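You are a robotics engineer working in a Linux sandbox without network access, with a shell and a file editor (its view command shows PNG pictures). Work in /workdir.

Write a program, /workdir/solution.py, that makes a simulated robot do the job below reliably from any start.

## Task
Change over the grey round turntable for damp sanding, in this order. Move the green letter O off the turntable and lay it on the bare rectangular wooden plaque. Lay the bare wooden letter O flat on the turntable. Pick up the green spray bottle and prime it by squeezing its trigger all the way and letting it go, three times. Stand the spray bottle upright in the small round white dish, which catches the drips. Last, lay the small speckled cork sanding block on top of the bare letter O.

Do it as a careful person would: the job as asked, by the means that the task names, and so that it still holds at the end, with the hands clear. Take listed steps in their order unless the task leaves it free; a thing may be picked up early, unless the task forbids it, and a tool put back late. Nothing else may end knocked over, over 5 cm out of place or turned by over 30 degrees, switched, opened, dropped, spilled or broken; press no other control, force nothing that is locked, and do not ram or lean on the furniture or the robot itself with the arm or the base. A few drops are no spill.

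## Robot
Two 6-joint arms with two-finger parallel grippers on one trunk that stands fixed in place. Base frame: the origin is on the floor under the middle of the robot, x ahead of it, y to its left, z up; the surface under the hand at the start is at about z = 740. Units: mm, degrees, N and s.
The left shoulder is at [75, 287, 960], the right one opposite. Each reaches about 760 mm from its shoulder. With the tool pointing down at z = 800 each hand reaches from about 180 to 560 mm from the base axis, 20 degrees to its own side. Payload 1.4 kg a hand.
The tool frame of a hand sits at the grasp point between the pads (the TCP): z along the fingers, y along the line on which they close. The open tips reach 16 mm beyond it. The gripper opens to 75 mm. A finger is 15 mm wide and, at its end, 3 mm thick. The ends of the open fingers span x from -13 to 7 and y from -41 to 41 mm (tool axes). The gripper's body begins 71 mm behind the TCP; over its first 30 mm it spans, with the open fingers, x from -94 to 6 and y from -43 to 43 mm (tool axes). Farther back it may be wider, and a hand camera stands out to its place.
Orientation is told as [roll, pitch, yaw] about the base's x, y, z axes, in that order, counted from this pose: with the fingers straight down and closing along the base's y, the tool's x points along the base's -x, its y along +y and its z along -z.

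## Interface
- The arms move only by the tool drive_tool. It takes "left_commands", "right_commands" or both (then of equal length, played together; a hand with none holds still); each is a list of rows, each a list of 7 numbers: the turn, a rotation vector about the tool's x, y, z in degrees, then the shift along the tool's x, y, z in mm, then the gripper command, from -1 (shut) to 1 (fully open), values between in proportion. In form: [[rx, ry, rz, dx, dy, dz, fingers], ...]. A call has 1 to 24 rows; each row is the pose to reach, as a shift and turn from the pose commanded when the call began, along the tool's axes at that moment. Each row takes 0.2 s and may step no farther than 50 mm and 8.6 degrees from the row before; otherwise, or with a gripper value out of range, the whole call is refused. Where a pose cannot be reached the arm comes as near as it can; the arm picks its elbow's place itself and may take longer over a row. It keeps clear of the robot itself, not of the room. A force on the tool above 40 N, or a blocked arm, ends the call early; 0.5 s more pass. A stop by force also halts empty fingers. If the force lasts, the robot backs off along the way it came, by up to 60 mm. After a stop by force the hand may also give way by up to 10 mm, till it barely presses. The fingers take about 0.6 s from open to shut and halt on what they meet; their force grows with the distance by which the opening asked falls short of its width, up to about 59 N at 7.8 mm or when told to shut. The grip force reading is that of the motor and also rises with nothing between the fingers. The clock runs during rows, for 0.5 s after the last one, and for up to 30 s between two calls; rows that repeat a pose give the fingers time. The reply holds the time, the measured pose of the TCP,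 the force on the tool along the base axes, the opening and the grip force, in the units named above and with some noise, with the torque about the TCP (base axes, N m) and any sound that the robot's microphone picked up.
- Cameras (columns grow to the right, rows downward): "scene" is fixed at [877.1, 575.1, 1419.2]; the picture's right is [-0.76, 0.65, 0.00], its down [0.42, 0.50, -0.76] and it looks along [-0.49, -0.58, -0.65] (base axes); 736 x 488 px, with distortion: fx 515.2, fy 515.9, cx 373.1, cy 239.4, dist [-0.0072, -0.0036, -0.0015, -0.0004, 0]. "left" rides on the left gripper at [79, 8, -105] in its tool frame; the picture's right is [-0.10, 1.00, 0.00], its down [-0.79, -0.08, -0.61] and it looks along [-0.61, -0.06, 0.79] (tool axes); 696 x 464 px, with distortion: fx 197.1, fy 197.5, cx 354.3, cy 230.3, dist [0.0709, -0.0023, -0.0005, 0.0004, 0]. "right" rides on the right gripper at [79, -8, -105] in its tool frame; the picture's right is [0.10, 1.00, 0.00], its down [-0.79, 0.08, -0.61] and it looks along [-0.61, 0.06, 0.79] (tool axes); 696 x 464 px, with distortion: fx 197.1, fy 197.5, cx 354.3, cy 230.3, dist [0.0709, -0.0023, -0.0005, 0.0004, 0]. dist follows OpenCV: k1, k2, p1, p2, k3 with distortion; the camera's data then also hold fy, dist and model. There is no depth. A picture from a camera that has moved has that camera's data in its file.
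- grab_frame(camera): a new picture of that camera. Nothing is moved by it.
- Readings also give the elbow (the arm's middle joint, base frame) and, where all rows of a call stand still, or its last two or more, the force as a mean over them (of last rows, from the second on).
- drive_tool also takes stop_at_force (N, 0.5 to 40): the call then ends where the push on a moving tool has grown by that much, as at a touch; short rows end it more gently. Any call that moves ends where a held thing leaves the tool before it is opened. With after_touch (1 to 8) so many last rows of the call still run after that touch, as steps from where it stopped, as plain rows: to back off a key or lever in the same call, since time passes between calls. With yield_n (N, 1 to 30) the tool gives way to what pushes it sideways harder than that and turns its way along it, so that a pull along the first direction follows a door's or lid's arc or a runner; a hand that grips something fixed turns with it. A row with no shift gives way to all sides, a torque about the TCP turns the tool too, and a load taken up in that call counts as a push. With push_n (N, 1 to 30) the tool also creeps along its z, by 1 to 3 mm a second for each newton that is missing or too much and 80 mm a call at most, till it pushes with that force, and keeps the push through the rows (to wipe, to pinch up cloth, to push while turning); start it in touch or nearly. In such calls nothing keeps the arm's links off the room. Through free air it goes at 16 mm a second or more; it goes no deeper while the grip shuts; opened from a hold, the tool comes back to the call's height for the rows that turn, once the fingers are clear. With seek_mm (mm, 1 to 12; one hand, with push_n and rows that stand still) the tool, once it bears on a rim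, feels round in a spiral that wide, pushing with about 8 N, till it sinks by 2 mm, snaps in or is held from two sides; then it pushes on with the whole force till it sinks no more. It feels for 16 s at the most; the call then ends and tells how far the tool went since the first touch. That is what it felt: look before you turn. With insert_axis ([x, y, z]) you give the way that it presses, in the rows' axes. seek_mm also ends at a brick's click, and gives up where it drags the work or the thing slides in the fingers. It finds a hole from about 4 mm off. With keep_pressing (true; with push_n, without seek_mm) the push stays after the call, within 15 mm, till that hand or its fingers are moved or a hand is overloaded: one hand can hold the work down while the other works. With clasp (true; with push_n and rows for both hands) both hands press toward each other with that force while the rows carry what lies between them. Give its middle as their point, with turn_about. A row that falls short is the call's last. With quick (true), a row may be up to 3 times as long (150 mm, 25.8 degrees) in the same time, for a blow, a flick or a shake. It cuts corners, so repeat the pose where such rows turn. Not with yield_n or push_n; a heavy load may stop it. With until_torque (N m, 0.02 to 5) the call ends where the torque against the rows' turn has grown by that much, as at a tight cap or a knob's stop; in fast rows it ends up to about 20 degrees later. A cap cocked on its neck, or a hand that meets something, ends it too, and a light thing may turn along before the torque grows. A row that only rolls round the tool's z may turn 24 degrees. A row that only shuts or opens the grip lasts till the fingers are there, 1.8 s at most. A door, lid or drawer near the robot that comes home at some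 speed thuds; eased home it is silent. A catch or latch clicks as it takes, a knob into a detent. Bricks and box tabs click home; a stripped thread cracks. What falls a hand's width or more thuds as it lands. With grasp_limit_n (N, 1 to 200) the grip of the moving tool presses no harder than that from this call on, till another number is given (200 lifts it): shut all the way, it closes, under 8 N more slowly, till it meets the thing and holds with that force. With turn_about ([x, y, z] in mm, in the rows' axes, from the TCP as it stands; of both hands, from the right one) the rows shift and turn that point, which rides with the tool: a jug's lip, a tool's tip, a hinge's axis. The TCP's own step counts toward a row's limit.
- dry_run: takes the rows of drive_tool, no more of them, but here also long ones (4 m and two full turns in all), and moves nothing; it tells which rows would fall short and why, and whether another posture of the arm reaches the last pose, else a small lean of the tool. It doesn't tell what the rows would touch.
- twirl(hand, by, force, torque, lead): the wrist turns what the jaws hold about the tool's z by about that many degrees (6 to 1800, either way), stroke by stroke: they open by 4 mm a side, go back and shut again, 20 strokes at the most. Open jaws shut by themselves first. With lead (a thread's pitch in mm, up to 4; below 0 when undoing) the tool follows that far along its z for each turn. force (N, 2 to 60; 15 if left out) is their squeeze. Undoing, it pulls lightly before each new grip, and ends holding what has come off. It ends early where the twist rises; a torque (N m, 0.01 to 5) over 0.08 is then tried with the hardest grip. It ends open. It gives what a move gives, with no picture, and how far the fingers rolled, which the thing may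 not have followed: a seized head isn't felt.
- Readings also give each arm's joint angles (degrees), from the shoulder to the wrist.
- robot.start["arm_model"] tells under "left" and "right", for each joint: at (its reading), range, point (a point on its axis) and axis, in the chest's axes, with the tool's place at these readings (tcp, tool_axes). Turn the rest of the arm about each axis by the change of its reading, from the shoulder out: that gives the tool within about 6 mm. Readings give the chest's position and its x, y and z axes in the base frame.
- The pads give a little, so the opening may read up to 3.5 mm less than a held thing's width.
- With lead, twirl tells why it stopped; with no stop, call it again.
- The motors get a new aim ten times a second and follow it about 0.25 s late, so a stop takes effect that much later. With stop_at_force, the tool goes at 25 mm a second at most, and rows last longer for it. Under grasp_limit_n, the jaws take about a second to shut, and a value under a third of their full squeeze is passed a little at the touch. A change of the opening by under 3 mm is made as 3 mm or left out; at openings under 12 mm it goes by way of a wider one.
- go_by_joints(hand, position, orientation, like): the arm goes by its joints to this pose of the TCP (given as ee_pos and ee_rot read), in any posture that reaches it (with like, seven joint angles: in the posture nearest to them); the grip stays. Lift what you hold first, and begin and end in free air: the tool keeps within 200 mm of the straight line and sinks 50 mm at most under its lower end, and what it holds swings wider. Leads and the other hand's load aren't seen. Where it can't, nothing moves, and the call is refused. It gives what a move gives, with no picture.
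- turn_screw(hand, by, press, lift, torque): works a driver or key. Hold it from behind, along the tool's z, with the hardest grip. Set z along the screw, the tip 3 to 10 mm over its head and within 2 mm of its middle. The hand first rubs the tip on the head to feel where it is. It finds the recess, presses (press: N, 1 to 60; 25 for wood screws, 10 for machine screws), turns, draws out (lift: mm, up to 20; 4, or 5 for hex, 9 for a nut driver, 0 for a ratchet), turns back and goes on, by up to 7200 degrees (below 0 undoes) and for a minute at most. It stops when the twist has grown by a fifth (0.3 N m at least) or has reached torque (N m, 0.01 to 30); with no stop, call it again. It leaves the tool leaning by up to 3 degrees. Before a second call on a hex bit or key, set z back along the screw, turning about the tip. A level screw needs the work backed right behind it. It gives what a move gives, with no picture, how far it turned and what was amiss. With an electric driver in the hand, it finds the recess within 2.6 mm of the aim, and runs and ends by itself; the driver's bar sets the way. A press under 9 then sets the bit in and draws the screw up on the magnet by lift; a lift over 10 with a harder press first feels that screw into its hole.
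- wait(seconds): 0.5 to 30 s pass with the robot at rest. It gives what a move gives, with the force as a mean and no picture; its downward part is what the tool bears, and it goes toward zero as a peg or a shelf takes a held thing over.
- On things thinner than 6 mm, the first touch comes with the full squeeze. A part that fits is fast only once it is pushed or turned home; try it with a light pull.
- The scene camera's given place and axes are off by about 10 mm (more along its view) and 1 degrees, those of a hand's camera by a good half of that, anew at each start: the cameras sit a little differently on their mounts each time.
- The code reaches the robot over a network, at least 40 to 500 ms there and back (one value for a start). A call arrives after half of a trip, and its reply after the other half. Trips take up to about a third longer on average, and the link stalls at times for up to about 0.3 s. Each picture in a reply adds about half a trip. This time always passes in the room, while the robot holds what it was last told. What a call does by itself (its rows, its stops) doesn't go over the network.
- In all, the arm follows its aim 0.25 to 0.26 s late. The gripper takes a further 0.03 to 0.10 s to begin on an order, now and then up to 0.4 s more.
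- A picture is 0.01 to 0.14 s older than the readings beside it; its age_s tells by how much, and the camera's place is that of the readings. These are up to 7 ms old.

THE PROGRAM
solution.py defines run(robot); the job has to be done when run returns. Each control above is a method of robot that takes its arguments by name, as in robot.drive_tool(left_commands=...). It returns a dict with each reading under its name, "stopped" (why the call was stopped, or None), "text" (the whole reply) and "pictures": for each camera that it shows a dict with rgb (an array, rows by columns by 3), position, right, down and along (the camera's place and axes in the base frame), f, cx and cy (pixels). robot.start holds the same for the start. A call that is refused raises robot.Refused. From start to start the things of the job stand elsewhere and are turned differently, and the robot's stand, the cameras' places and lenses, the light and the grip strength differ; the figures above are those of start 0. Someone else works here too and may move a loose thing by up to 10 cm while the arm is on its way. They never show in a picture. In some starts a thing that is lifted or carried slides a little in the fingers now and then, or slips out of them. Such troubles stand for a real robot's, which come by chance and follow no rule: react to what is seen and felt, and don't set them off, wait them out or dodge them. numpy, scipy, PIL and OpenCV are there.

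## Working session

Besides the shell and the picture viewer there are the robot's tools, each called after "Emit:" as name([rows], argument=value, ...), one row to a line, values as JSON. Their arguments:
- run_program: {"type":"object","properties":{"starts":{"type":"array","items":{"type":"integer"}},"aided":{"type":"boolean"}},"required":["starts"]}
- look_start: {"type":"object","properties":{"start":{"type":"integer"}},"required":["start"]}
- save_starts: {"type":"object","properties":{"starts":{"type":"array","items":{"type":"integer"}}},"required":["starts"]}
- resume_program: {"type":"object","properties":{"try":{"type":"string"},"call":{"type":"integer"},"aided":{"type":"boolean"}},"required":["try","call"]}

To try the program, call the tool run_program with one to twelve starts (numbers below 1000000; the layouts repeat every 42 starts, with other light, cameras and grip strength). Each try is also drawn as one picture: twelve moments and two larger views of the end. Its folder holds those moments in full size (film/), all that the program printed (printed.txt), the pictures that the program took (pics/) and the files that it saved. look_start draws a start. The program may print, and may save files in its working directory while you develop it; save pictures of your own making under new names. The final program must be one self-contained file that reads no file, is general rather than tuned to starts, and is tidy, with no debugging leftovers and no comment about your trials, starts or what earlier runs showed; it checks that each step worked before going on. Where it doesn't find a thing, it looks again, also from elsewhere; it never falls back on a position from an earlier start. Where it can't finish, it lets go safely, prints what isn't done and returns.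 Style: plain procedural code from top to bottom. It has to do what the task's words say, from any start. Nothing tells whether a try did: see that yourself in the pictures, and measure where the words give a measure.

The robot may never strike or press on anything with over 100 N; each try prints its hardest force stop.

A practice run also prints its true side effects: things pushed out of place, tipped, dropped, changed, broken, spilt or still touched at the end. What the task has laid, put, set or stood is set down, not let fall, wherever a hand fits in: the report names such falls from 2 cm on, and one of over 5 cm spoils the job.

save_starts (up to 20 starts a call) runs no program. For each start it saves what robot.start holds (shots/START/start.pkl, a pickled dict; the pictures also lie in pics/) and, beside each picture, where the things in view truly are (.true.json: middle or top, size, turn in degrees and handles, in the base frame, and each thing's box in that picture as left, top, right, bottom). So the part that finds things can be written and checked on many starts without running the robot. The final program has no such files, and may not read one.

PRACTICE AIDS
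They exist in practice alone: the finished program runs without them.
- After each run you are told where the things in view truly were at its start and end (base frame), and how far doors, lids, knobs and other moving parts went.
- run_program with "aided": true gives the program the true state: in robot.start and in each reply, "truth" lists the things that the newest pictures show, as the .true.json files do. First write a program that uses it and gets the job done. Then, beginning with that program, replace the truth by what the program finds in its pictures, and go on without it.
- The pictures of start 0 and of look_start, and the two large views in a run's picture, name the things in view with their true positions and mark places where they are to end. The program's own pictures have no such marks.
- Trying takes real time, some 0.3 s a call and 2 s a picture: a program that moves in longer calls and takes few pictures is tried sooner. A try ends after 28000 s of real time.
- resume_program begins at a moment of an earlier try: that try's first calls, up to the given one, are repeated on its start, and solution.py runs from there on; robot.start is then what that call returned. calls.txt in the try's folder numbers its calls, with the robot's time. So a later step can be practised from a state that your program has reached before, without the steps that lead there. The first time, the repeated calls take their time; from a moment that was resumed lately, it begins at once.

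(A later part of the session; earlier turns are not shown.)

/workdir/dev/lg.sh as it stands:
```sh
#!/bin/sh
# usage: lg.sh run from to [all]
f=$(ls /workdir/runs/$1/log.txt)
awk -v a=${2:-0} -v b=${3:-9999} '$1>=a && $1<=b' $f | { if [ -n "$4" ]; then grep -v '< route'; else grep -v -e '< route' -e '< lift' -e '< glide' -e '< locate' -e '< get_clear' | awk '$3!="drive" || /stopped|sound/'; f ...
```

```bash
cd /workdir && W=150 dev/lg.sh 010_start33 0 240 | grep -v -e 'travel'
```

```text
 0 0.0 look#0 scene want [tur, gre, bot, bar, dis, pla, blo] seen tur gre bot bar dis pla blo | gre(12,8,0) bar(14,6,0) pla(11,8,0) blo(12,6,0) dis(8,
 0 0.0 look#1 left want [tur, gre, bot, bar, dis, pla, blo] seen tur gre bot bar dis pla blo | gre(6,1,0) bar(6,-1,0) pla(4,2,-0) blo(5,-0,-0) dis(498
 0 0.0 look#2 right want [tur, bot, dis] seen | gre(3,2,0) pla(2,3,-0) dis(496,-213,0) tur(8,1,0)
 6 26.5 look#3 left want [tur, bot, dis] seen tur gre bar pla blo | gre(4,2,0) bar(6,-1,0) pla(2,3,-0) blo(4,0,-0) dis(495,-211,0) tur(9,1,1)
 11 37.4 look#4 right want [tur, bot, dis] seen tur gre bot pla | gre(-3,-3,-0) bar(-6,-2,0) pla(-3,-0,-0) blo(-6,-2,-1) dis(489,-218,0) bot(-6,-0,1)
 15 46.1 look#5 left want [bot, dis] seen tur dis pla | gre(-3,-3,-0) bar(-6,-2,0) blo(-6,-2,-1) dis(-3,-2,0) bot(-6,-1,1)
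 19 58.0 look#6 scene want [bot, dis] seen tur gre bot bar dis pla blo | gre(-4,-2,-0) bar(-5,-2,0) pla(-3,-0,0) blo(-5,-2,-1) dis(-4,1,-0) tur(-2,-2,
 23 66.6 look#7 left want [bot] seen tur gre bot dis pla blo | gre(-4,-3,-0) bar(-6,-3,0) pla(-4,-0,-0) blo(-6,-2,-1) dis(-5,1,0) tur(-4,-2,1)
 24 66.6 look#8 scene want [bot] seen tur gre bot bar dis pla blo | gre(-5,-2,-1) bar(-6,-3,0) pla(-4,-1,-0) blo(-6,-2,-1) dis(-5,1,-0) tur(-4,-2,1) b
 25 66.6 look#9 scene want [pla, gre] seen tur gre bot bar dis pla blo | gre(-5,-2,-1) bar(-6,-3,0) pla(-4,-1,-0) blo(-6,-2,-1) dis(-5,1,0) tur(-4,-3,
 25 66.6 < plan [green O] cost 0.0 left [495.1 316.6 823.1] h-47 t15 spot False
 30 81.4 look#10 left want [gre] seen tur gre bar blo | gre(-4,-2,-1) bar(-6,-3,1) pla(-5,-1,-0) blo(-7,-2,-1) dis(-5,1,0) tur(-4,-2,1) bot(-6,-1,1)
 32 83.8 look#11 left want [gre] seen tur gre bar pla blo | gre(-4,-2,-1) bar(-6,-4,1) pla(-5,-2,-0) blo(-7,-2,-1) dis(-5,1,0) tur(-4,-2,1) bot(-6,-1,
 32 83.8 < home_in [left] miss [0.2 1.2 -1. ] 0.2deg
 36 91.3 look#12 left want [gre] seen tur gre bar blo | gre(-4,-2,1 tilt 1/1) bar(-6,-4,1) pla(-4,-2,-0) blo(-7,-2,-1) dis(-5,1,0) tur(-4,-2,1) bot(-6
 36 91.3 < pick [left, green O]
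 39 95.0 look#13 scene want [gre, pla] seen tur gre bot bar dis pla blo | gre(-4,1,2 tilt 1/1) bar(-6,-4,1) pla(-5,-1,-1) blo(-7,-2,-1) dis(-5,1,0) tu
 40 95.0 look#14 left want [gre, pla] seen tur gre pla | gre(-5,-0,0 tilt 1/1) bar(-6,-4,1) pla(-6,0,-0) blo(-7,-2,-1) dis(-5,0,0) tur(-5,-0,1) bot(-7
 42 97.2 look#15 left want [gre, pla] seen tur gre pla | gre(-6,1,-0 tilt 0/0) bar(-6,-4,1) pla(-6,1,-0) blo(-7,-3,-1) dis(-5,0,0) tur(-5,0,1) bot(-7,
 42 97.2 < home_in [left] miss [0.2 -0.9 -0.3] 0.4deg
 44 102.8 drive l 5 [488.6 468.9 781.5] w 36.3 f 56.6 [2. -0.1 0. ] stopped in row 5 (left hand): the force on the tool changed by as much 
 47 106.1 look#16 left want [gre] seen tur gre | gre(-6,-0,0) bar(-6,-4,1) pla(-7,0,-0) blo(-7,-3,-1) dis(-5,0,0) tur(-5,-0,1) bot(-7,-2,1)
 47 106.1 < set_down [left, green O, plaque] True
 48 106.1 look#17 scene want [gre] seen tur gre bot bar dis blo | gre(-5,-0,0) bar(-6,-3,1) pla(-6,0,-0) blo(-7,-2,-1) dis(-6,0,0) tur(-5,-2,1) bot(-7
 49 106.1 look#18 scene want [tur, bar] seen tur gre bot bar dis blo | gre(-5,-0,0) bar(-6,-3,1) pla(-6,-0,-0) blo(-7,-2,-1) dis(-6,0,0) tur(-6,-2,1) 
 49 106.1 < plan [bare O] cost 0.0 left [399.2 81.1 766.5] h-81 t15 spot False
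 53 117.3 look#19 left want [bar] seen bar | gre(-6,-0,0) bar(-7,-4,1) pla(-6,-0,-0) blo(-8,-2,-1) dis(-6,0,0) tur(-6,-2,1) bot(-8,-2,1)
 55 118.9 look#20 left want [bar] seen bar | gre(-6,-0,0) bar(-7,-5,-0) pla(-6,-0,0) blo(-8,-2,-1) dis(-6,0,0) tur(-6,-2,1) bot(-8,-2,1)
 55 118.9 !! home_in RuntimeError(the left hand did not come in line with the bare O)
 55 118.9 !! pick RuntimeError(the left hand did not come in line with the bare O)
 57 122.0 look#21 scene want [tur, bar] seen tur gre bot bar dis blo | gre(-6,-1,0) bar(-7,-4,-0) pla(-6,-0,0) blo(-8,-3,-1) dis(-6,0,0) tur(-6,-3,1) 
 57 122.0 < plan [bare O] cost 0.0 left [407.9 73.8 765.5] h-79 t15 spot False
 60 127.5 look#22 left want [bar] seen bar | gre(-6,-1,0) bar(-6,-4,-0) pla(-6,-0,0) blo(-8,-3,-1) dis(-6,0,0) tur(-6,-3,1) bot(-8,-2,1)
 62 129.2 look#23 left want [bar] seen bar | gre(-6,-0,0) bar(-6,-4,-0) pla(-6,-0,0) blo(-7,-3,-1) dis(-6,0,0) tur(-6,-3,1) bot(-8,-2,1)
 62 129.2 < home_in [left] miss [-0.4 0.9 0. ] 0.6deg
 66 135.5 look#24 left want [bar] seen bar | gre(-6,-0,0) bar(-4,-3,0 tilt 1/1) pla(-6,-0,0) blo(-7,-3,-1) dis(-6,0,0) tur(-6,-3,1) bot(-8,-2,1)
 66 135.5 < pick [left, bare O]
 69 140.3 look#25 scene want [bar, tur] seen tur gre bot bar dis blo | gre(-6,-1,0) bar(-5,-2,-1 tilt 1/0) pla(-6,-0,0) blo(-8,-3,-1) dis(-6,0,0) tur(
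 70 140.3 look#26 left want [bar, tur] seen tur bar blo | gre(-6,-1,0) bar(-3,-2,-1 tilt 1/0) pla(-6,-0,0) blo(-8,-3,-1) dis(-6,0,0) tur(-6,-3,1) bot(
 72 143.0 look#27 left want [bar, tur] seen tur bar blo | gre(-6,-1,0) bar(-4,-4,-1 tilt 1/0) pla(-6,-0,0) blo(-8,-3,-1) dis(-6,0,0) tur(-5,-3,1) bot(
 72 143.0 < home_in [left] miss [-1.1 -0.9 -0.3] 0.3deg
 77 150.9 look#28 left want [bar] seen tur bar blo | gre(-6,-1,0) bar(-5,-3,1) pla(-6,-0,0) blo(-8,-3,-1) dis(-6,0,0) tur(-5,-3,1) bot(-8,-2,1)
 77 150.9 < set_down [left, bare O, turntable] True
 78 150.9 look#29 scene want [bar] seen tur gre bot bar dis blo | gre(-6,-1,0) bar(-5,-2,1) pla(-6,-0,0) blo(-8,-3,-1) dis(-6,0,0) tur(-6,-3,1) bot(-8
 79 150.9 look#30 scene want [dis, bot] seen tur gre bot bar dis blo | gre(-6,-1,0) bar(-5,-1,1) pla(-6,-0,0) blo(-8,-3,-1) dis(-6,0,0) tur(-6,-4,1) b
 79 150.9 < plan [bottle] cost 3.3 left [200. 464.1 954.6] h-1 t35 spot False
 83 161.0 look#31 left want [bot] seen tur gre bot bar dis blo | gre(-5,-1,0) bar(-6,-2,0) pla(-6,-1,-0) blo(-7,-3,-1) dis(-6,-0,0) tur(-6,-3,1)
 85 163.1 look#32 left want [bot] seen tur gre bot bar dis blo | gre(-5,-2,0) bar(-6,-2,0) pla(-6,-1,-0) blo(-6,-3,-1) dis(-5,-0,1) tur(5,-8,1)
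 85 163.1 < home_in [left] miss [-0.8 0.7 -0.2] 0.5deg
 89 170.3 look#33 left want [bot] seen tur gre bot bar dis blo | gre(-5,-2,0) bar(-6,-2,0) pla(-5,-1,-0) blo(-6,-3,-1) dis(-5,-0,1) tur(4,-8,1) bot(-2
 89 170.3 < pick [left, bottle]
 93 178.3 look#34 scene want [bot] seen tur gre bot bar dis blo | gre(-5,-1,-0) bar(-5,-2,-0) pla(-5,-1,-0) blo(-7,-3,-1) dis(-5,0,1) tur(-3,-3,3) bot
 98 192.4 look#35 right want [bot] seen bot | gre(-6,-1,-0) bar(-6,-2,-0) pla(-6,-0,-0) blo(-7,-2,-1) dis(-6,1,1) tur(-4,-3,3) bot(-7,-5,-2 tilt 2/2)
100 194.8 look#36 right want [bot] seen | gre(-6,-1,-0) bar(-6,-2,-0) pla(-6,-0,-0) blo(-7,-2,-1) dis(-6,1,1) tur(-4,-3,3) bot(-7,-6,-2 tilt 2/2)
100 194.8 < home_in [right] miss [0.3 -1. 1.1] 0.2deg
105 203.3 < squeeze_trigger [right] True
109 208.7 < squeeze_trigger [right] True
113 214.0 < squeeze_trigger [right] True
115 216.4 look#37 right want [bot] seen bot | gre(-6,-1,-0) bar(-6,-2,-0) pla(-6,-0,-0) blo(-7,-2,-1) dis(-6,1,1) tur(-4,-3,3) bot(-7,-3,-1 tilt 2/4)
122 237.2 look#38 scene want [bot, dis] seen tur gre bot bar dis blo | gre(-6,-1,-0) bar(-5,-1,-0) pla(-6,-0,-0) blo(-7,-3,-1) dis(-6,1,1) tur(-5,-3,3
123 237.2 look#39 left want [bot, dis] seen tur gre bot bar blo | gre(-5,-1,-0) bar(-5,-1,-0) pla(-6,-0,-0) blo(-7,-2,-1) dis(-6,1,1) tur(-3,-4,2) bot
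125 241.0 look#40 left want [bot, dis] seen tur gre bot bar dis | gre(-5,-1,-0) bar(-6,-2,-0) pla(-6,-1,-0) blo(-7,-2,-1) dis(-5,1,1) tur(-2,-4,2) bot
126 243.0 < home_in [left] miss [-0.8 -1. -5.9] 1.0deg
128 247.2 drive l 5 [287.6 663. 960.7] w 23.8 f 56.6 [0.1 -0.6 -0.5] stopped in row 4 (left hand): the force on the tool changed by as much 
131 250.6 look#41 left want [bot] seen tur gre bot bar blo | gre(-5,-1,0) bar(-6,-2,-0) pla(-6,-1,-0) blo(-7,-2,-1) dis(-5,1,1) tur(-3,-4,2) bot(-3,1,
131 250.6 < set_down [left, bottle, dish] True
132 250.6 look#42 scene want [bot] seen tur gre bot bar dis blo | gre(-5,-1,-0) bar(-6,-1,-0) pla(-6,-1,-0) blo(-7,-2,-1) dis(-5,1,1) tur(-5,-3,3) bot
133 250.6 look#43 scene want [bar, blo] seen tur gre bot bar dis blo | gre(-5,-1,-0) bar(-6,-1,-0) pla(-6,-1,-1) blo(-7,-3,-1) dis(-5,2,1) tur(-5,-3,3
133 250.6 < plan [block] cost 0.9 left [328.8 283.1 764.8] h17 t27 spot False
138 262.3 look#44 left want [blo] seen gre bar blo | gre(-6,-1,-0) bar(-5,-1,-0) pla(-6,-0,-1) blo(-7,-2,-1) dis(-5,2,1) tur(-5,-3,3) bot(-5,1,2)
140 264.1 look#45 left want [blo] seen gre bar blo | gre(-6,-1,-0) bar(-6,-1,-0) pla(-6,-0,-1) blo(-6,-0,-1) dis(-5,2,1) tur(-5,-3,3) bot(-6,1,2)
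140 264.1 < home_in [left] miss [-2.7 -0.1 -0.4] 0.2deg
144 271.4 look#46 left want [blo] seen gre bar pla blo | gre(-6,-1,-0) bar(-6,-1,-0) pla(-7,-0,-1) blo(-2,1,-2 tilt 0/1) dis(-5,2,1) tur(-5,-3,3) bot(
144 271.4 < pick [left, block]
147 278.0 look#47 scene want [blo, bar] seen tur gre bot bar dis blo | gre(-6,-1,-0) bar(-6,-1,-0) pla(-6,-0,-1) blo(-4,-4,-2 tilt 1/0) dis(-6,2,1) tu
148 278.0 look#48 left want [blo, bar] seen tur bar blo | gre(-6,-1,-0) bar(-6,-1,-0) pla(-6,-0,-1) blo(-3,-3,-1 tilt 1/0) dis(-6,2,1) tur(-5,-3,3) bo
150 281.4 look#49 left want [blo, bar] seen tur bar | gre(-6,-1,-0) bar(-6,-1,-0) pla(-6,-0,-1) blo(-4,-4,-1 tilt 1/0) dis(-6,2,1) tur(-5,-3,3) bot(-6
150 281.4 < home_in [left] miss [0.7 -0.4 -0.8] 0.6deg
155 289.9 look#50 left want [blo] seen tur bar blo | gre(-6,-1,-0) bar(-6,-1,-0) pla(-6,-0,-1) blo(71,-151,-88) dis(-6,2,1) tur(-5,-3,3) bot(-6,1,2)
155 289.9 < set_down [left, block, bare O] True
156 289.9 look#51 scene want [blo] seen tur gre bot bar dis | gre(-6,-1,-0) bar(-6,-1,-0) pla(-6,-0,-1) blo(71,-151,-88) dis(-6,2,1) tur(-6,-3,3) bot(
159 297.1 look#52 left want [blo] seen tur | gre(-6,-1,-0) bar(-6,-1,-0) pla(-6,-0,-1) blo(71,-150,-88) dis(-6,2,1) tur(-6,-3,3) bot(-6,1,2)
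162 302.2 look#53 left want [blo] seen tur gre pla | gre(-5,-1,-0) bar(-6,-1,-0) pla(-6,-0,-1) blo(71,-150,-88) dis(-6,2,1) bot(-6,1,2)
166 310.8 look#54 scene want [blo] seen tur gre bot bar dis | gre(-6,-1,-0) bar(-6,-1,-1) pla(-6,-0,-1) blo(70,-151,-88) dis(-6,2,1) tur(-5,-1,1) bot(
169 317.0 look#55 left want [blo] seen tur gre | gre(-6,-1,-0) bar(-5,-1,-1) pla(-6,-1,-1) blo(71,-151,-88) dis(-6,2,1) tur(-6,-2,1) bot(-6,1,2)
173 327.2 look#56 right want [blo] seen tur gre bot | gre(-5,-1,-0) bar(-5,-1,-1) pla(-6,-1,-1) blo(71,-150,-88) dis(-6,2,1) bot(-6,1,2)
179 342.1 look#57 scene want [blo] seen tur gre bot bar dis | gre(-5,-0,-0) bar(-4,-0,-1) pla(-6,0,-1) blo(72,-150,-88) dis(-6,2,1) bot(-6,1,2)
182 348.4 look#58 left want [blo] seen tur gre dis blo | gre(-5,0,-0) bar(-4,-0,-1) pla(-6,0,-1) blo(134,-17,-89) dis(-6,1,1) bot(-6,1,2)
183 348.4 look#59 scene want [bar, blo] seen tur gre bot bar dis | gre(-5,0,-0) bar(-4,-0,-1) pla(-6,0,-1) blo(134,-17,-89) dis(-6,2,1) bot(-6,1,2)
186 356.1 look#60 left want [blo] seen tur gre | gre(-5,0,-0) bar(-4,-0,-1) pla(-6,0,-1) blo(134,-17,-89) dis(-6,2,1) tur(-4,-1,2) bot(-6,1,2)
189 360.6 look#61 left want [blo] seen tur gre | gre(-6,0,-0) bar(-4,0,-1) pla(-6,0,-1) blo(134,-17,-89) dis(-6,2,1) bot(-6,1,2)
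192 367.4 look#62 scene want [blo] seen tur gre bot bar dis | gre(-5,0,-0) bar(-4,-0,-1) pla(-5,0,-1) blo(134,-17,-89) dis(-6,2,1) bot(-6,1,2)
195 373.5 look#63 left want [blo] seen tur gre | gre(-5,0,-0) bar(-4,-0,-1) pla(-6,0,-1) blo(134,-17,-89) dis(-6,2,1) bot(-6,1,2)
199 385.4 look#64 right want [blo] seen tur gre bot | gre(-5,-0,-0) bar(-4,-0,-1) pla(-6,0,-1) blo(134,-17,-89) dis(-6,2,1) bot(-6,2,2)
205 400.9 look#65 scene want [blo] seen tur gre bot bar dis | gre(-5,-0,-0) bar(-4,-0,-1) pla(-6,0,-1) blo(134,-17,-89) dis(-6,2,1) bot(-6,2,2)
208 409.8 look#66 left want [blo] seen tur | gre(-5,-0,-0) bar(-4,-0,-1) pla(-6,0,-1) blo(134,-17,-89) dis(-6,2,1) bot(-6,2,2)
212 418.0 look#67 right want [blo] seen tur bot | gre(-5,-0,-0) bar(-4,-1,-1) pla(-6,0,-1) blo(134,-17,-89) dis(-6,2,1) bot(-6,2,2)
218 432.5 look#68 scene want [blo] seen tur gre bot bar dis | gre(-5,-0,-0) bar(-4,-1,-1) pla(-5,0,-1) blo(134,-17,-89) dis(-6,2,1) bot(-6,1,2)
218 432.5 !! locate RuntimeError(lost sight of the block)
219 432.5 look#69 scene want [bar, blo] seen tur gre bot bar dis | gre(-5,-0,-0) bar(-4,-1,-1) pla(-5,0,-1) blo(134,-17,-89) dis(-6,2,1) bot(-6,1,2)
222 442.5 look#70 left want [blo] seen tur gre | gre(-5,-0,-0) bar(-4,-1,-1) pla(-5,0,-1) blo(134,-17,-89) dis(-6,2,1) tur(-4,-2,2) bot(-6,1,2)
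225 446.5 look#71 left want [blo] seen tur | gre(-5,-0,-0) bar(-4,-1,-1) pla(-6,0,-1) blo(134,-17,-89) dis(-6,2,1) tur(-4,-1,2) bot(-6,1,2)
228 453.2 look#72 scene want [blo] seen tur gre bot bar dis | gre(-5,-0,-0) bar(-4,-1,-1) pla(-5,0,-1) blo(134,-17,-89) dis(-6,2,1) tur(-5,-2,2) bot(-
231 459.3 look#73 left want [blo] seen tur gre | gre(-5,-0,-0) bar(-4,-1,-1) pla(-5,0,-1) blo(134,-17,-89) dis(-6,2,1) bot(-6,1,2)
234 463.9 look#74 left want [blo] seen tur gre blo | gre(-5,-0,-0) bar(-4,-1,-1) pla(-6,0,-1) blo(138,-20,-89) dis(-6,2,1) tur(-4,-1,2) bot(-6,1,2)
234 463.9 < plan [block] cost inf None False spot False
235 463.9 look#75 scene want [bar, blo] seen tur gre bot bar dis | gre(-5,-0,-0) bar(-4,-1,-1) pla(-6,0,-1) blo(138,-20,-89) dis(-6,2,1) tur(-5,-1,2) 
238 471.3 look#76 left want [blo] seen tur gre | gre(-5,0,-0) bar(-4,-1,-1) pla(-6,0,-1) blo(138,-20,-89) dis(-6,2,1) tur(-5,-2,2) bot(-6,1,2)
```

```bash
cd /workdir && wc -l src/*.py && cat src/a_geometry.py src/b_belief.py
```

```text
  263 src/a_geometry.py
  122 src/b_belief.py
  336 src/c_vision.py
  254 src/d_plan.py
  317 src/e_motion.py
  266 src/f_job.py
 1558 total
"""Changes the turntable over for damp sanding.

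The shapes of the things are fitted to the edges in the pictures. One Kalman filter holds their
places together with the errors of the cameras and of the arms' readings. Every grasp, set-down and
path is chosen by reach and clearance, and every step is checked by touch and by sight.
Lengths are in mm, angles in degrees, poses are 4 x 4 matrices in the base frame.
"""
import re

import cv2
import numpy as np
from numpy.linalg import inv, norm
from scipy.spatial.transform import Rotation

TABLE = 740.0
SIDE = {"left": 1.0, "right": -1.0}
OTHER = {"left": "right", "right": "left"}
UP = np.array([0.0, 0.0, 1.0])
DOWN = np.diag([-1.0, 1.0, -1.0])


# ---------------------------------------------------------------- poses

def pose(position, rotation=np.eye(3)):
    position = np.asarray(position, float)
    T = np.zeros(np.broadcast_shapes(position.shape[:-1], rotation.shape[:-2]) + (4, 4))
    T[..., :3, :3], T[..., :3, 3], T[..., 3, 3] = rotation, position, 1
    return T


def turn(axes, angles):
    return Rotation.from_euler(axes, angles, degrees=True).as_matrix()


def twist(x):
    """The pose of a shift and a rotation vector."""
    return pose(x[..., :3], Rotation.from_rotvec(x[..., 3:], degrees=True).as_matrix())


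def untwist(T):
    return np.concatenate([T[..., :3, 3], Rotation.from_matrix(T[..., :3, :3]).as_rotvec(degrees=True)], -1)


def apply(T, points):
    return points @ np.swapaxes(T[..., :3, :3], -1, -2) + T[..., None, :3, 3]


def apart(A, B):
    """Distance and angle between two poses."""
    x = untwist(inv(A) @ B)
    return norm(x[..., :3], axis=-1), norm(x[..., 3:], axis=-1)


def raised(T, height):
    return pose(height * UP) @ T


def pointing(position, heading, tilt, roll=0):
    """A tool pose whose fingers lean from straight down towards a heading."""
    return pose(position, turn("ZY", np.stack(np.broadcast_arrays(heading, -tilt), -1)) @ DOWN @ turn("z", roll))


def level(T, height):
    """A pose stood upright at a height, with its heading kept."""
    return pose([*T[:2, 3], height], turn("z", np.degrees(np.arctan2(T[1, 0], T[0, 0]))))


def unit(vectors):
    return vectors / norm(vectors, axis=-1, keepdims=True)


def ramp(value, zero, one):
    return np.clip((value - zero) / (one - zero), 0, 1)


# ---------------------------------------------------------------- shapes
# A shape is a list of parts. A part is a stack of rounded rectangles, each given as
# (z, x from, x to, y from, y to, corner radius), with a colour and perhaps a hole through it.

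def slab(bottom, top, half_x, half_y, radius):
    return [(z, -half_x, half_x, -half_y, half_y, radius) for z in (bottom, top)]


def turned(profile, x=0):
    return [(z, x - r, x + r, -r, r, r) for z, r in profile]


def skin(rows, step):
    """Rings of points on the side of a stack, with their normals."""
    z = np.linspace(rows[0, 0], rows[-1, 0], max(2, int((rows[-1, 0] - rows[0, 0]) / step) + 1))
    x0, x1, y0, y1, r = (np.interp(z, rows[:, 0], rows[:, k])[:, None] for k in range(1, 6))
    half = (x1 - x0) / 2 - r, (y1 - y0) / 2 - r
    corners = np.array([(1, 1), (-1, 1), (-1, -1), (1, -1), (1, 1)])
    ring = []
    for k in range(4):
        ring += [(*corners[k], k + t) for t in np.linspace(0, 1, 2 + int(1.57 * r.max() / step))]
        ring += [(*(corners[k] * (1 - t) + corners[k + 1] * t), k + 1)
                 for t in np.linspace(0, 1, 1 + int(2 * half[k % 2].max() / step))[1:-1]]
    u, v, quarter = np.array(ring).T
    cos, sin = np.cos(quarter * np.pi / 2), np.sin(quarter * np.pi / 2)
    x, y = (x0 + x1) / 2 + u * half[0] + r * cos, (y0 + y1) / 2 + v * half[1] + r * sin
    normals = np.stack(np.broadcast_arrays(cos, sin, -np.gradient(x * cos + y * sin, z, axis=0)), -1)
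    return np.stack(np.broadcast_arrays(x, y, z[:, None]), -1), unit(normals)


def part(rows, colour=None, hole=None, step=4):
    rows = np.array(rows, float)
    hole = None if hole is None else np.array(hole, float)
    skins = [skin(rows, step)] if colour else []
    if hole is not None:
        points, normals = skin(hole, step)
        skins.append((points, -normals))
    return {"rows": rows, "hole": hole, "colour": colour, "skins": skins,
            "low": rows[:, [1, 3, 0]].min(0), "high": rows[:, [2, 4, 0]].max(0)}


def side_distance(rows, points):
    x0, x1, y0, y1, r = (np.interp(points[..., 2], rows[:, 0], rows[:, k]) for k in range(1, 6))
    a = np.abs(points[..., 0] - (x0 + x1) / 2) - (x1 - x0) / 2 + r
    b = np.abs(points[..., 1] - (y0 + y1) / 2) - (y1 - y0) / 2 + r
    return corner_distance(a, b) - r


def corner_distance(a, b):
    return np.hypot(np.maximum(a, 0), np.maximum(b, 0)) + np.minimum(np.maximum(a, b), 0)


def part_distance(piece, points):
    """How far points lie outside a part; negative inside it."""
    side = side_distance(piece["rows"], points)
    if piece["hole"] is not None:
        side = np.maximum(side, -side_distance(piece["hole"], points))
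    return corner_distance(side, np.maximum(piece["low"][2] - points[..., 2], points[..., 2] - piece["high"][2]))


def distance(solids, points, most=60.0):
    """The distance of points from the nearest of some (shape, pose) pairs, up to a limit."""
    flat = points.reshape(-1, 3)
    x, y, z = np.ascontiguousarray(flat.T)
    nearest = np.full(len(flat), most)
    for shape, T in solids:
        for piece in SHAPES[shape]:
            middle = apply(T, (piece["low"] + piece["high"])[None] / 2)[0]
            half = np.abs(T[:3, :3]) @ (piece["high"] - piece["low"]) / 2 + most
            near = np.flatnonzero(np.abs(z - middle[2]) < half[2])
            near = near[np.abs(y[near] - middle[1]) < half[1]]
            near = near[np.abs(x[near] - middle[0]) < half[0]]
            local = (flat[near] - T[:3, 3]) @ T[:3, :3]
            nearest[near] = np.minimum(nearest[near], part_distance(piece, local))
    return nearest.reshape(points.shape[:-1])


def hidden(solids, points, eye):
    """Which points cannot be seen from an eye."""
    blocked = np.zeros(len(points), bool)
    for shape, T in solids:
        start = (points - T[:3, 3]) @ T[:3, :3]
        ray = (eye - points) @ T[:3, :3] + 1e-6
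        length = norm(ray, axis=1)
        for piece in SHAPES[shape]:
            a, b = (piece["low"] - start) / ray, (piece["high"] - start) / ray
            enter = np.maximum(np.minimum(a, b).max(1), 1.5 / length)
            leave = np.minimum(np.maximum(a, b).min(1), 1)
            k = np.flatnonzero((enter < leave) & ~blocked)
            t = np.linspace(enter[k], leave[k], 16)[1:-1, :, None]
            blocked[k] = part_distance(piece, start[k] + t * ray[k]).min(0) < -0.4
    return blocked


def cloud(shape, step):
    """Points spread over a shape's sides."""
    points = np.concatenate([skin(piece["rows"], step)[0].reshape(-1, 3) for piece in SHAPES[shape]])
    return points[np.unique(np.round(points / step * 1.5), axis=0, return_index=True)[1]]


def letter(colour):
    return [part(slab(0, 31, 55, 75, 45.5), colour, hole=slab(0, 31, 19, 39.5, 18))]


FINGER = [(z, x, 6, inner, outer, 0.1) for z, x, inner, outer in
          [(-63, -83, 4, 24), (-52, -70, 4, 24), (-43, -60, 3.8, 20), (-28, -44, 2.2, 13.7), (-14, -30, 1.1, 7.8),
           (-2, -20.3, 0.5, 5.6), (8, -10.5, 0.1, 3.9), (14, 2.7, 0.1, 2.1)]]
MIRRORED = [(z, x0, x1, -y1, -y0, r) for z, x0, x1, y0, y1, r in FINGER]
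SHAPES = {
    "turntable": [part(turned([(49, 110), (58, 110)]), "bright"), part(turned([(0, 76), (49, 76)]))],
    "green O": letter("mint"),
    "bottle": [
        part([(z, -a, a, -b, b, r) for z, a, b, r in
              [(0, 37, 22, 18), (5, 40.5, 25.5, 22), (74, 40.5, 25.5, 22), (82, 38.5, 24.5, 21), (100, 30, 21, 19),
               (130, 14.5, 13.5, 13.5), (138, 12.7, 12.7, 12.7), (161, 12.7, 12.7, 12.7)]], "green"),
        part(turned([(161, 15.7), (181, 15.7)]), "orange"),
        part(turned([(181, 10), (192, 10)]), "orange"),
        part([(181, 30, 39, -13, 13, 3), (191, 15, 38, -13, 13, 3), (193, -10, 37.5, -13, 13, 3),
              (203, -45, 35.5, -13, 13, 3), (212, -45, 33, -13, 13, 3), (221, -45, 25, -13, 13, 3),
              (224, -45, -20, -12, 12, 3)], "white"),
        part([(205, -58, -45, -8, 8, 1), (221, -58, -45, -8, 8, 1)], "orange"),
        part([(154, -45, -39, -5, 5, 1), (175, -47.3, -39.5, -5.5, 5.5, 1), (200, -40, -31, -5.5, 5.5, 1)], "orange")],
    "bare O": letter("tan"),
    "dish": [part(turned([(0, 34), (8, 40), (18, 43), (24, 50), (27, 52)]), "white")],
    "plaque": [part(slab(0, 18, 85, 55, 18), "tan")],
    "block": [part(slab(0, 30, 55, 31, 4), "tan")],
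    "finger": [part(FINGER[:3]), part(FINGER[2:], "dark", step=2)],
    "thumb": [part(MIRRORED[:3]), part(MIRRORED[2:], "dark", step=2)],
    "palm": [part([(z, -95, 6, -46, 46, 2) for z in (-102, -63)]), part(turned([(-200, 29), (-102, 29)], -44))],
    "camera": [part([(z, -20, 80, -8, 8, 2) for z in (-135, -119)]),
               part([(-141, 84, 88, -19, 19, 1), (-127, 73, 104, -19, 19, 1), (-110, 89, 93, -19, 19, 1)])],
    "upper arm": [part(turned([(-35, 40), (295, 40)]))],
    "forearm": [part(turned([(-30, 45), (280, 45)]))],
    "wrist": [part(turned([(-20, 45), (105, 45)]))],
    "shoulder": [part(turned([(-100, 50), (0, 50)]))],
    "stand": [part([(z, -80, 160, -430, 430, 1) for z in (800, 860)]), part(turned([(860, 30), (1500, 30)], -20)),
              part(turned([(0, 70), (800, 70)]))],
}
THINGS = ["turntable", "green O", "bottle", "bare O", "dish", "plaque", "block"]
TOPS = {"turntable": 58, "green O": 31, "bare O": 31, "dish": 10, "plaque": 18, "block": 30}


# ---------------------------------------------------------------- the arms

UPPER_ARM, FOREARM, FOREARM_BEND = 264.0, np.hypot(60, 245), np.arctan2(60, 245)
JOINT_LOW = np.array([-148.0, -88, 16, -88, 2, -118])
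JOINT_HIGH = np.array([173.0, 118, 175, 88, 178, 118])


def arm_axes(heading):
    """The level directions along and across an arm that is swung to a heading (radians)."""
    cos, sin = np.cos(heading), np.sin(heading)
    return np.stack([cos, sin, 0 * cos], -1), np.stack([-sin, cos, 0 * cos], -1)


def forward(hand, angles):
    """The tool pose, and the points of shoulder, elbow and both wrist joints."""
    q = np.radians(np.moveaxis(angles, -1, 0))[..., None]
    side = SIDE[hand]
    along, across = arm_axes(-side * q[0, ..., 0])
    pitch = q[1] + q[2] + q[3]
    upper, fore, link, normal = (np.sin(a) * along + np.cos(a) * UP for a in
                                 (q[1], q[1] + q[2] - FOREARM_BEND, pitch, pitch + np.pi / 2))
    joints = np.cumsum([[60, 300 * side, 960] + 20 * along, UPPER_ARM * upper, FOREARM * fore, 74 * link], 0)
    z = np.sin(q[4]) * link - side * np.cos(q[4]) * across
    x = np.cos(q[5]) * normal - side * np.sin(q[5]) * np.cross(z, normal)
    return pose(joints[3] + 166.3 * z + 44 * x, np.stack([x, np.cross(z, x), z], -1)), np.moveaxis(joints, 0, -2)


def backward(hand, T):
    """The joint angles for a tool pose, and how many mm the arm could stretch farther."""
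    side = SIDE[hand]
    x, z = T[..., :3, 0], T[..., :3, 2]
    wrist = T[..., :3, 3] - 166.3 * z - 44 * x - [60, 300 * side, 960]
    heading = np.arctan2(wrist[..., 1], wrist[..., 0])
    along, across = arm_axes(heading)
    pitch = (np.arctan2((z * along).sum(-1), z[..., 2]) + np.pi / 2) % (2 * np.pi) - np.pi / 2
    normal = np.cos(pitch)[..., None] * along - np.sin(pitch)[..., None] * UP
    yaw = np.arccos(np.clip(-side * (z * across).sum(-1), -1, 1))
    roll = np.arctan2(-side * (x * np.cross(z, normal)).sum(-1), (x * normal).sum(-1))
    out = np.hypot(wrist[..., 0], wrist[..., 1]) - 20 - 74 * np.sin(pitch)
    high = wrist[..., 2] - 74 * np.cos(pitch)
    span = np.hypot(out, high)
    bend = np.arccos(np.clip((span ** 2 - UPPER_ARM ** 2 - FOREARM ** 2) / (2 * UPPER_ARM * FOREARM), -1, 1))
    shoulder = np.arctan2(out, high) - np.arctan2(FOREARM * np.sin(bend), UPPER_ARM + FOREARM * np.cos(bend))
    elbow = bend + FOREARM_BEND
    angles = np.stack([-side * heading, shoulder, elbow, pitch - shoulder - elbow, yaw, roll], -1)
    return np.degrees(angles), UPPER_ARM + FOREARM - span


# ---------------------------------------------------------------- what is believed
# The filter's state: the twist of the scene camera; for each arm the offsets of its six joints,
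# the shift of its base and the twist of its camera; and a twist for each thing.

SLOT = {"scene": slice(0, 6), "left": slice(6, 21), "right": slice(21, 36)}
SLOT.update({name: slice(36 + 6 * k, 42 + 6 * k) for k, name in enumerate(THINGS)})
STATES = 36 + 6 * len(THINGS)
SCENE_DOUBT = [8, 8, 15, 0.9, 0.9, 0.9]
ARM_DOUBT = [0.4, 0.4, 0.7, 3.5, 1.2, 2, 6, 4, 3, 4, 4, 6, 0.5, 0.5, 0.5]
ARM_DRIFT = [0.03, 0.05, 0.05, 0.15, 0.1, 0.15, 0.3, 0.3, 0.3, 0, 0, 0, 0, 0, 0]
RESTING = [10, 10, 0.5, 0.3, 0.3, 8]
NEWLY_FOUND = [30, 30, 0.5, 0.3, 0.3, 20]
REST_DRIFT = [0.4, 0.4, 0, 0, 0, 0.3]
GRIPPED = [5, 2, 5, 3, 5, 3]
GRIP_DRIFT = [1, 0.3, 1, 0.5, 1.5, 0.5]


def first_belief():
    """Nothing found yet. A wrist that reads wrongly in pitch still has its fingertips near their reading."""
    spread = np.diag(np.r_[SCENE_DOUBT, ARM_DOUBT, ARM_DOUBT, np.ones(STATES - 36)])
    for hand in SIDE:
        first = SLOT[hand].start
        spread[first + 6, first + 3] = 240 * np.radians(ARM_DOUBT[3])
    return {"error": np.zeros(STATES), "cov": spread @ spread.T, "place": {}, "holder": {}}


def with_thing(belief, name, place, doubt, holder=None):
    """The belief with a thing put anew: on its own, or in the tool frame of the hand that holds it."""
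    cov, slot = belief["cov"].copy(), SLOT[name]
    cov[slot], cov[:, slot] = 0, 0
    cov[slot, slot] = np.diag(np.square(doubt))
    return {"error": belief["error"], "cov": cov, "place": {**belief["place"], name: place},
            "holder": {**belief["holder"], name: holder}}


def without(belief, name):
    return {**belief, **{key: {k: v for k, v in belief[key].items() if k != name} for key in ("place", "holder")}}


def nudged(belief, step):
    """The belief moved by one step of the state, or by many side by side."""
    places = {}
    for name, T in belief["place"].items():
        pivot = np.zeros(3) if belief["holder"][name] else T[:3, 3]
        places[name] = pose(pivot) @ twist(step[..., SLOT[name]]) @ pose(-pivot) @ T
    return {**belief, "error": belief["error"] + step, "place": places}


def true_arm(belief, hand, angles):
    """Where the tool and the joints truly are at these joint readings."""
    error = belief["error"][..., SLOT[hand]]
    T, joints = forward(hand, angles + error[..., :6])
    return pose(error[..., 6:9]) @ T, joints + error[..., None, 6:9]


def readings_for(belief, hand, T):
    """The joint readings that put the tool truly at a pose, and the margin to the arm's limits."""
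    error = belief["error"][SLOT[hand]]
    angles, stretch = backward(hand, pose(-error[6:9]) @ T)
    angles = angles - error[:6]
    return angles, np.minimum(stretch, np.minimum(angles - JOINT_LOW, JOINT_HIGH - angles).min(-1))


def tool_pose(world, hand, belief=None):
    return true_arm(belief or world["belief"], hand, world["angles"][hand])[0]


def thing_pose(world, name, belief=None):
    belief = belief or world["belief"]
    holder = belief["holder"][name]
    return tool_pose(world, holder, belief) @ belief["place"][name] if holder else belief["place"][name]


def camera_pose(world, view, belief):
    camera = view["camera"]
    mount = twist(belief["error"][..., SLOT[camera]][..., -6:])
    if camera == "scene":
        return view["pose"] @ mount
    return tool_pose(world, camera, belief) @ world["mount"][camera] @ mount


def held(world, hand):
    return next((name for name, holder in world["belief"]["holder"].items() if holder == hand), None)


def finger_solids(T, width):
    return [("finger", T @ pose([0, width / 2, 0])), ("thumb", T @ pose([0, -width / 2, 0]))]


def arm_solids(belief, hand, angles, width):
    """One arm as (shape, pose) pairs, its camera last."""
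    T, joints = true_arm(belief, hand, angles)
    solids = [("shoulder", pose(joints[0]))]
    for shape, a, b in zip(("upper arm", "forearm", "wrist"), joints, joints[1:]):
        solids.append((shape, pose(a, Rotation.align_vectors(b - a, UP)[0].as_matrix())))
    return solids + finger_solids(T, width) + [("palm", T), ("camera", T)]


def all_solids(world, belief, camera):
    """Everything known that can stand in a camera's way."""
    solids = [("stand", np.eye(4))] + [(name, thing_pose(world, name, belief)) for name in belief["place"]]
    for hand in SIDE:
        arm = arm_solids(belief, hand, world["angles"][hand], world["width"][hand])
        solids += arm[:-1] if hand == camera else arm
    return solids


def ground(belief, name, points):
    """The height at which a thing would rest with its middle over each point."""
    height = np.full(points.shape[:-1], TABLE)
    for other in CARRIERS.get(name, ()):
        if other in belief["place"] and not belief["holder"][other]:
            T = belief["place"][other]
            over = side_distance(SHAPES[other][0]["rows"][-1:], apply(inv(T), points)) < 0
            height = np.where(over, np.maximum(height, T[2, 3] + TOPS[other]), height)
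    return height


CARRIERS = {"green O": ["turntable", "plaque"], "bare O": ["turntable"], "bottle": ["dish"],
            "block": ["turntable", "bare O"]}
```

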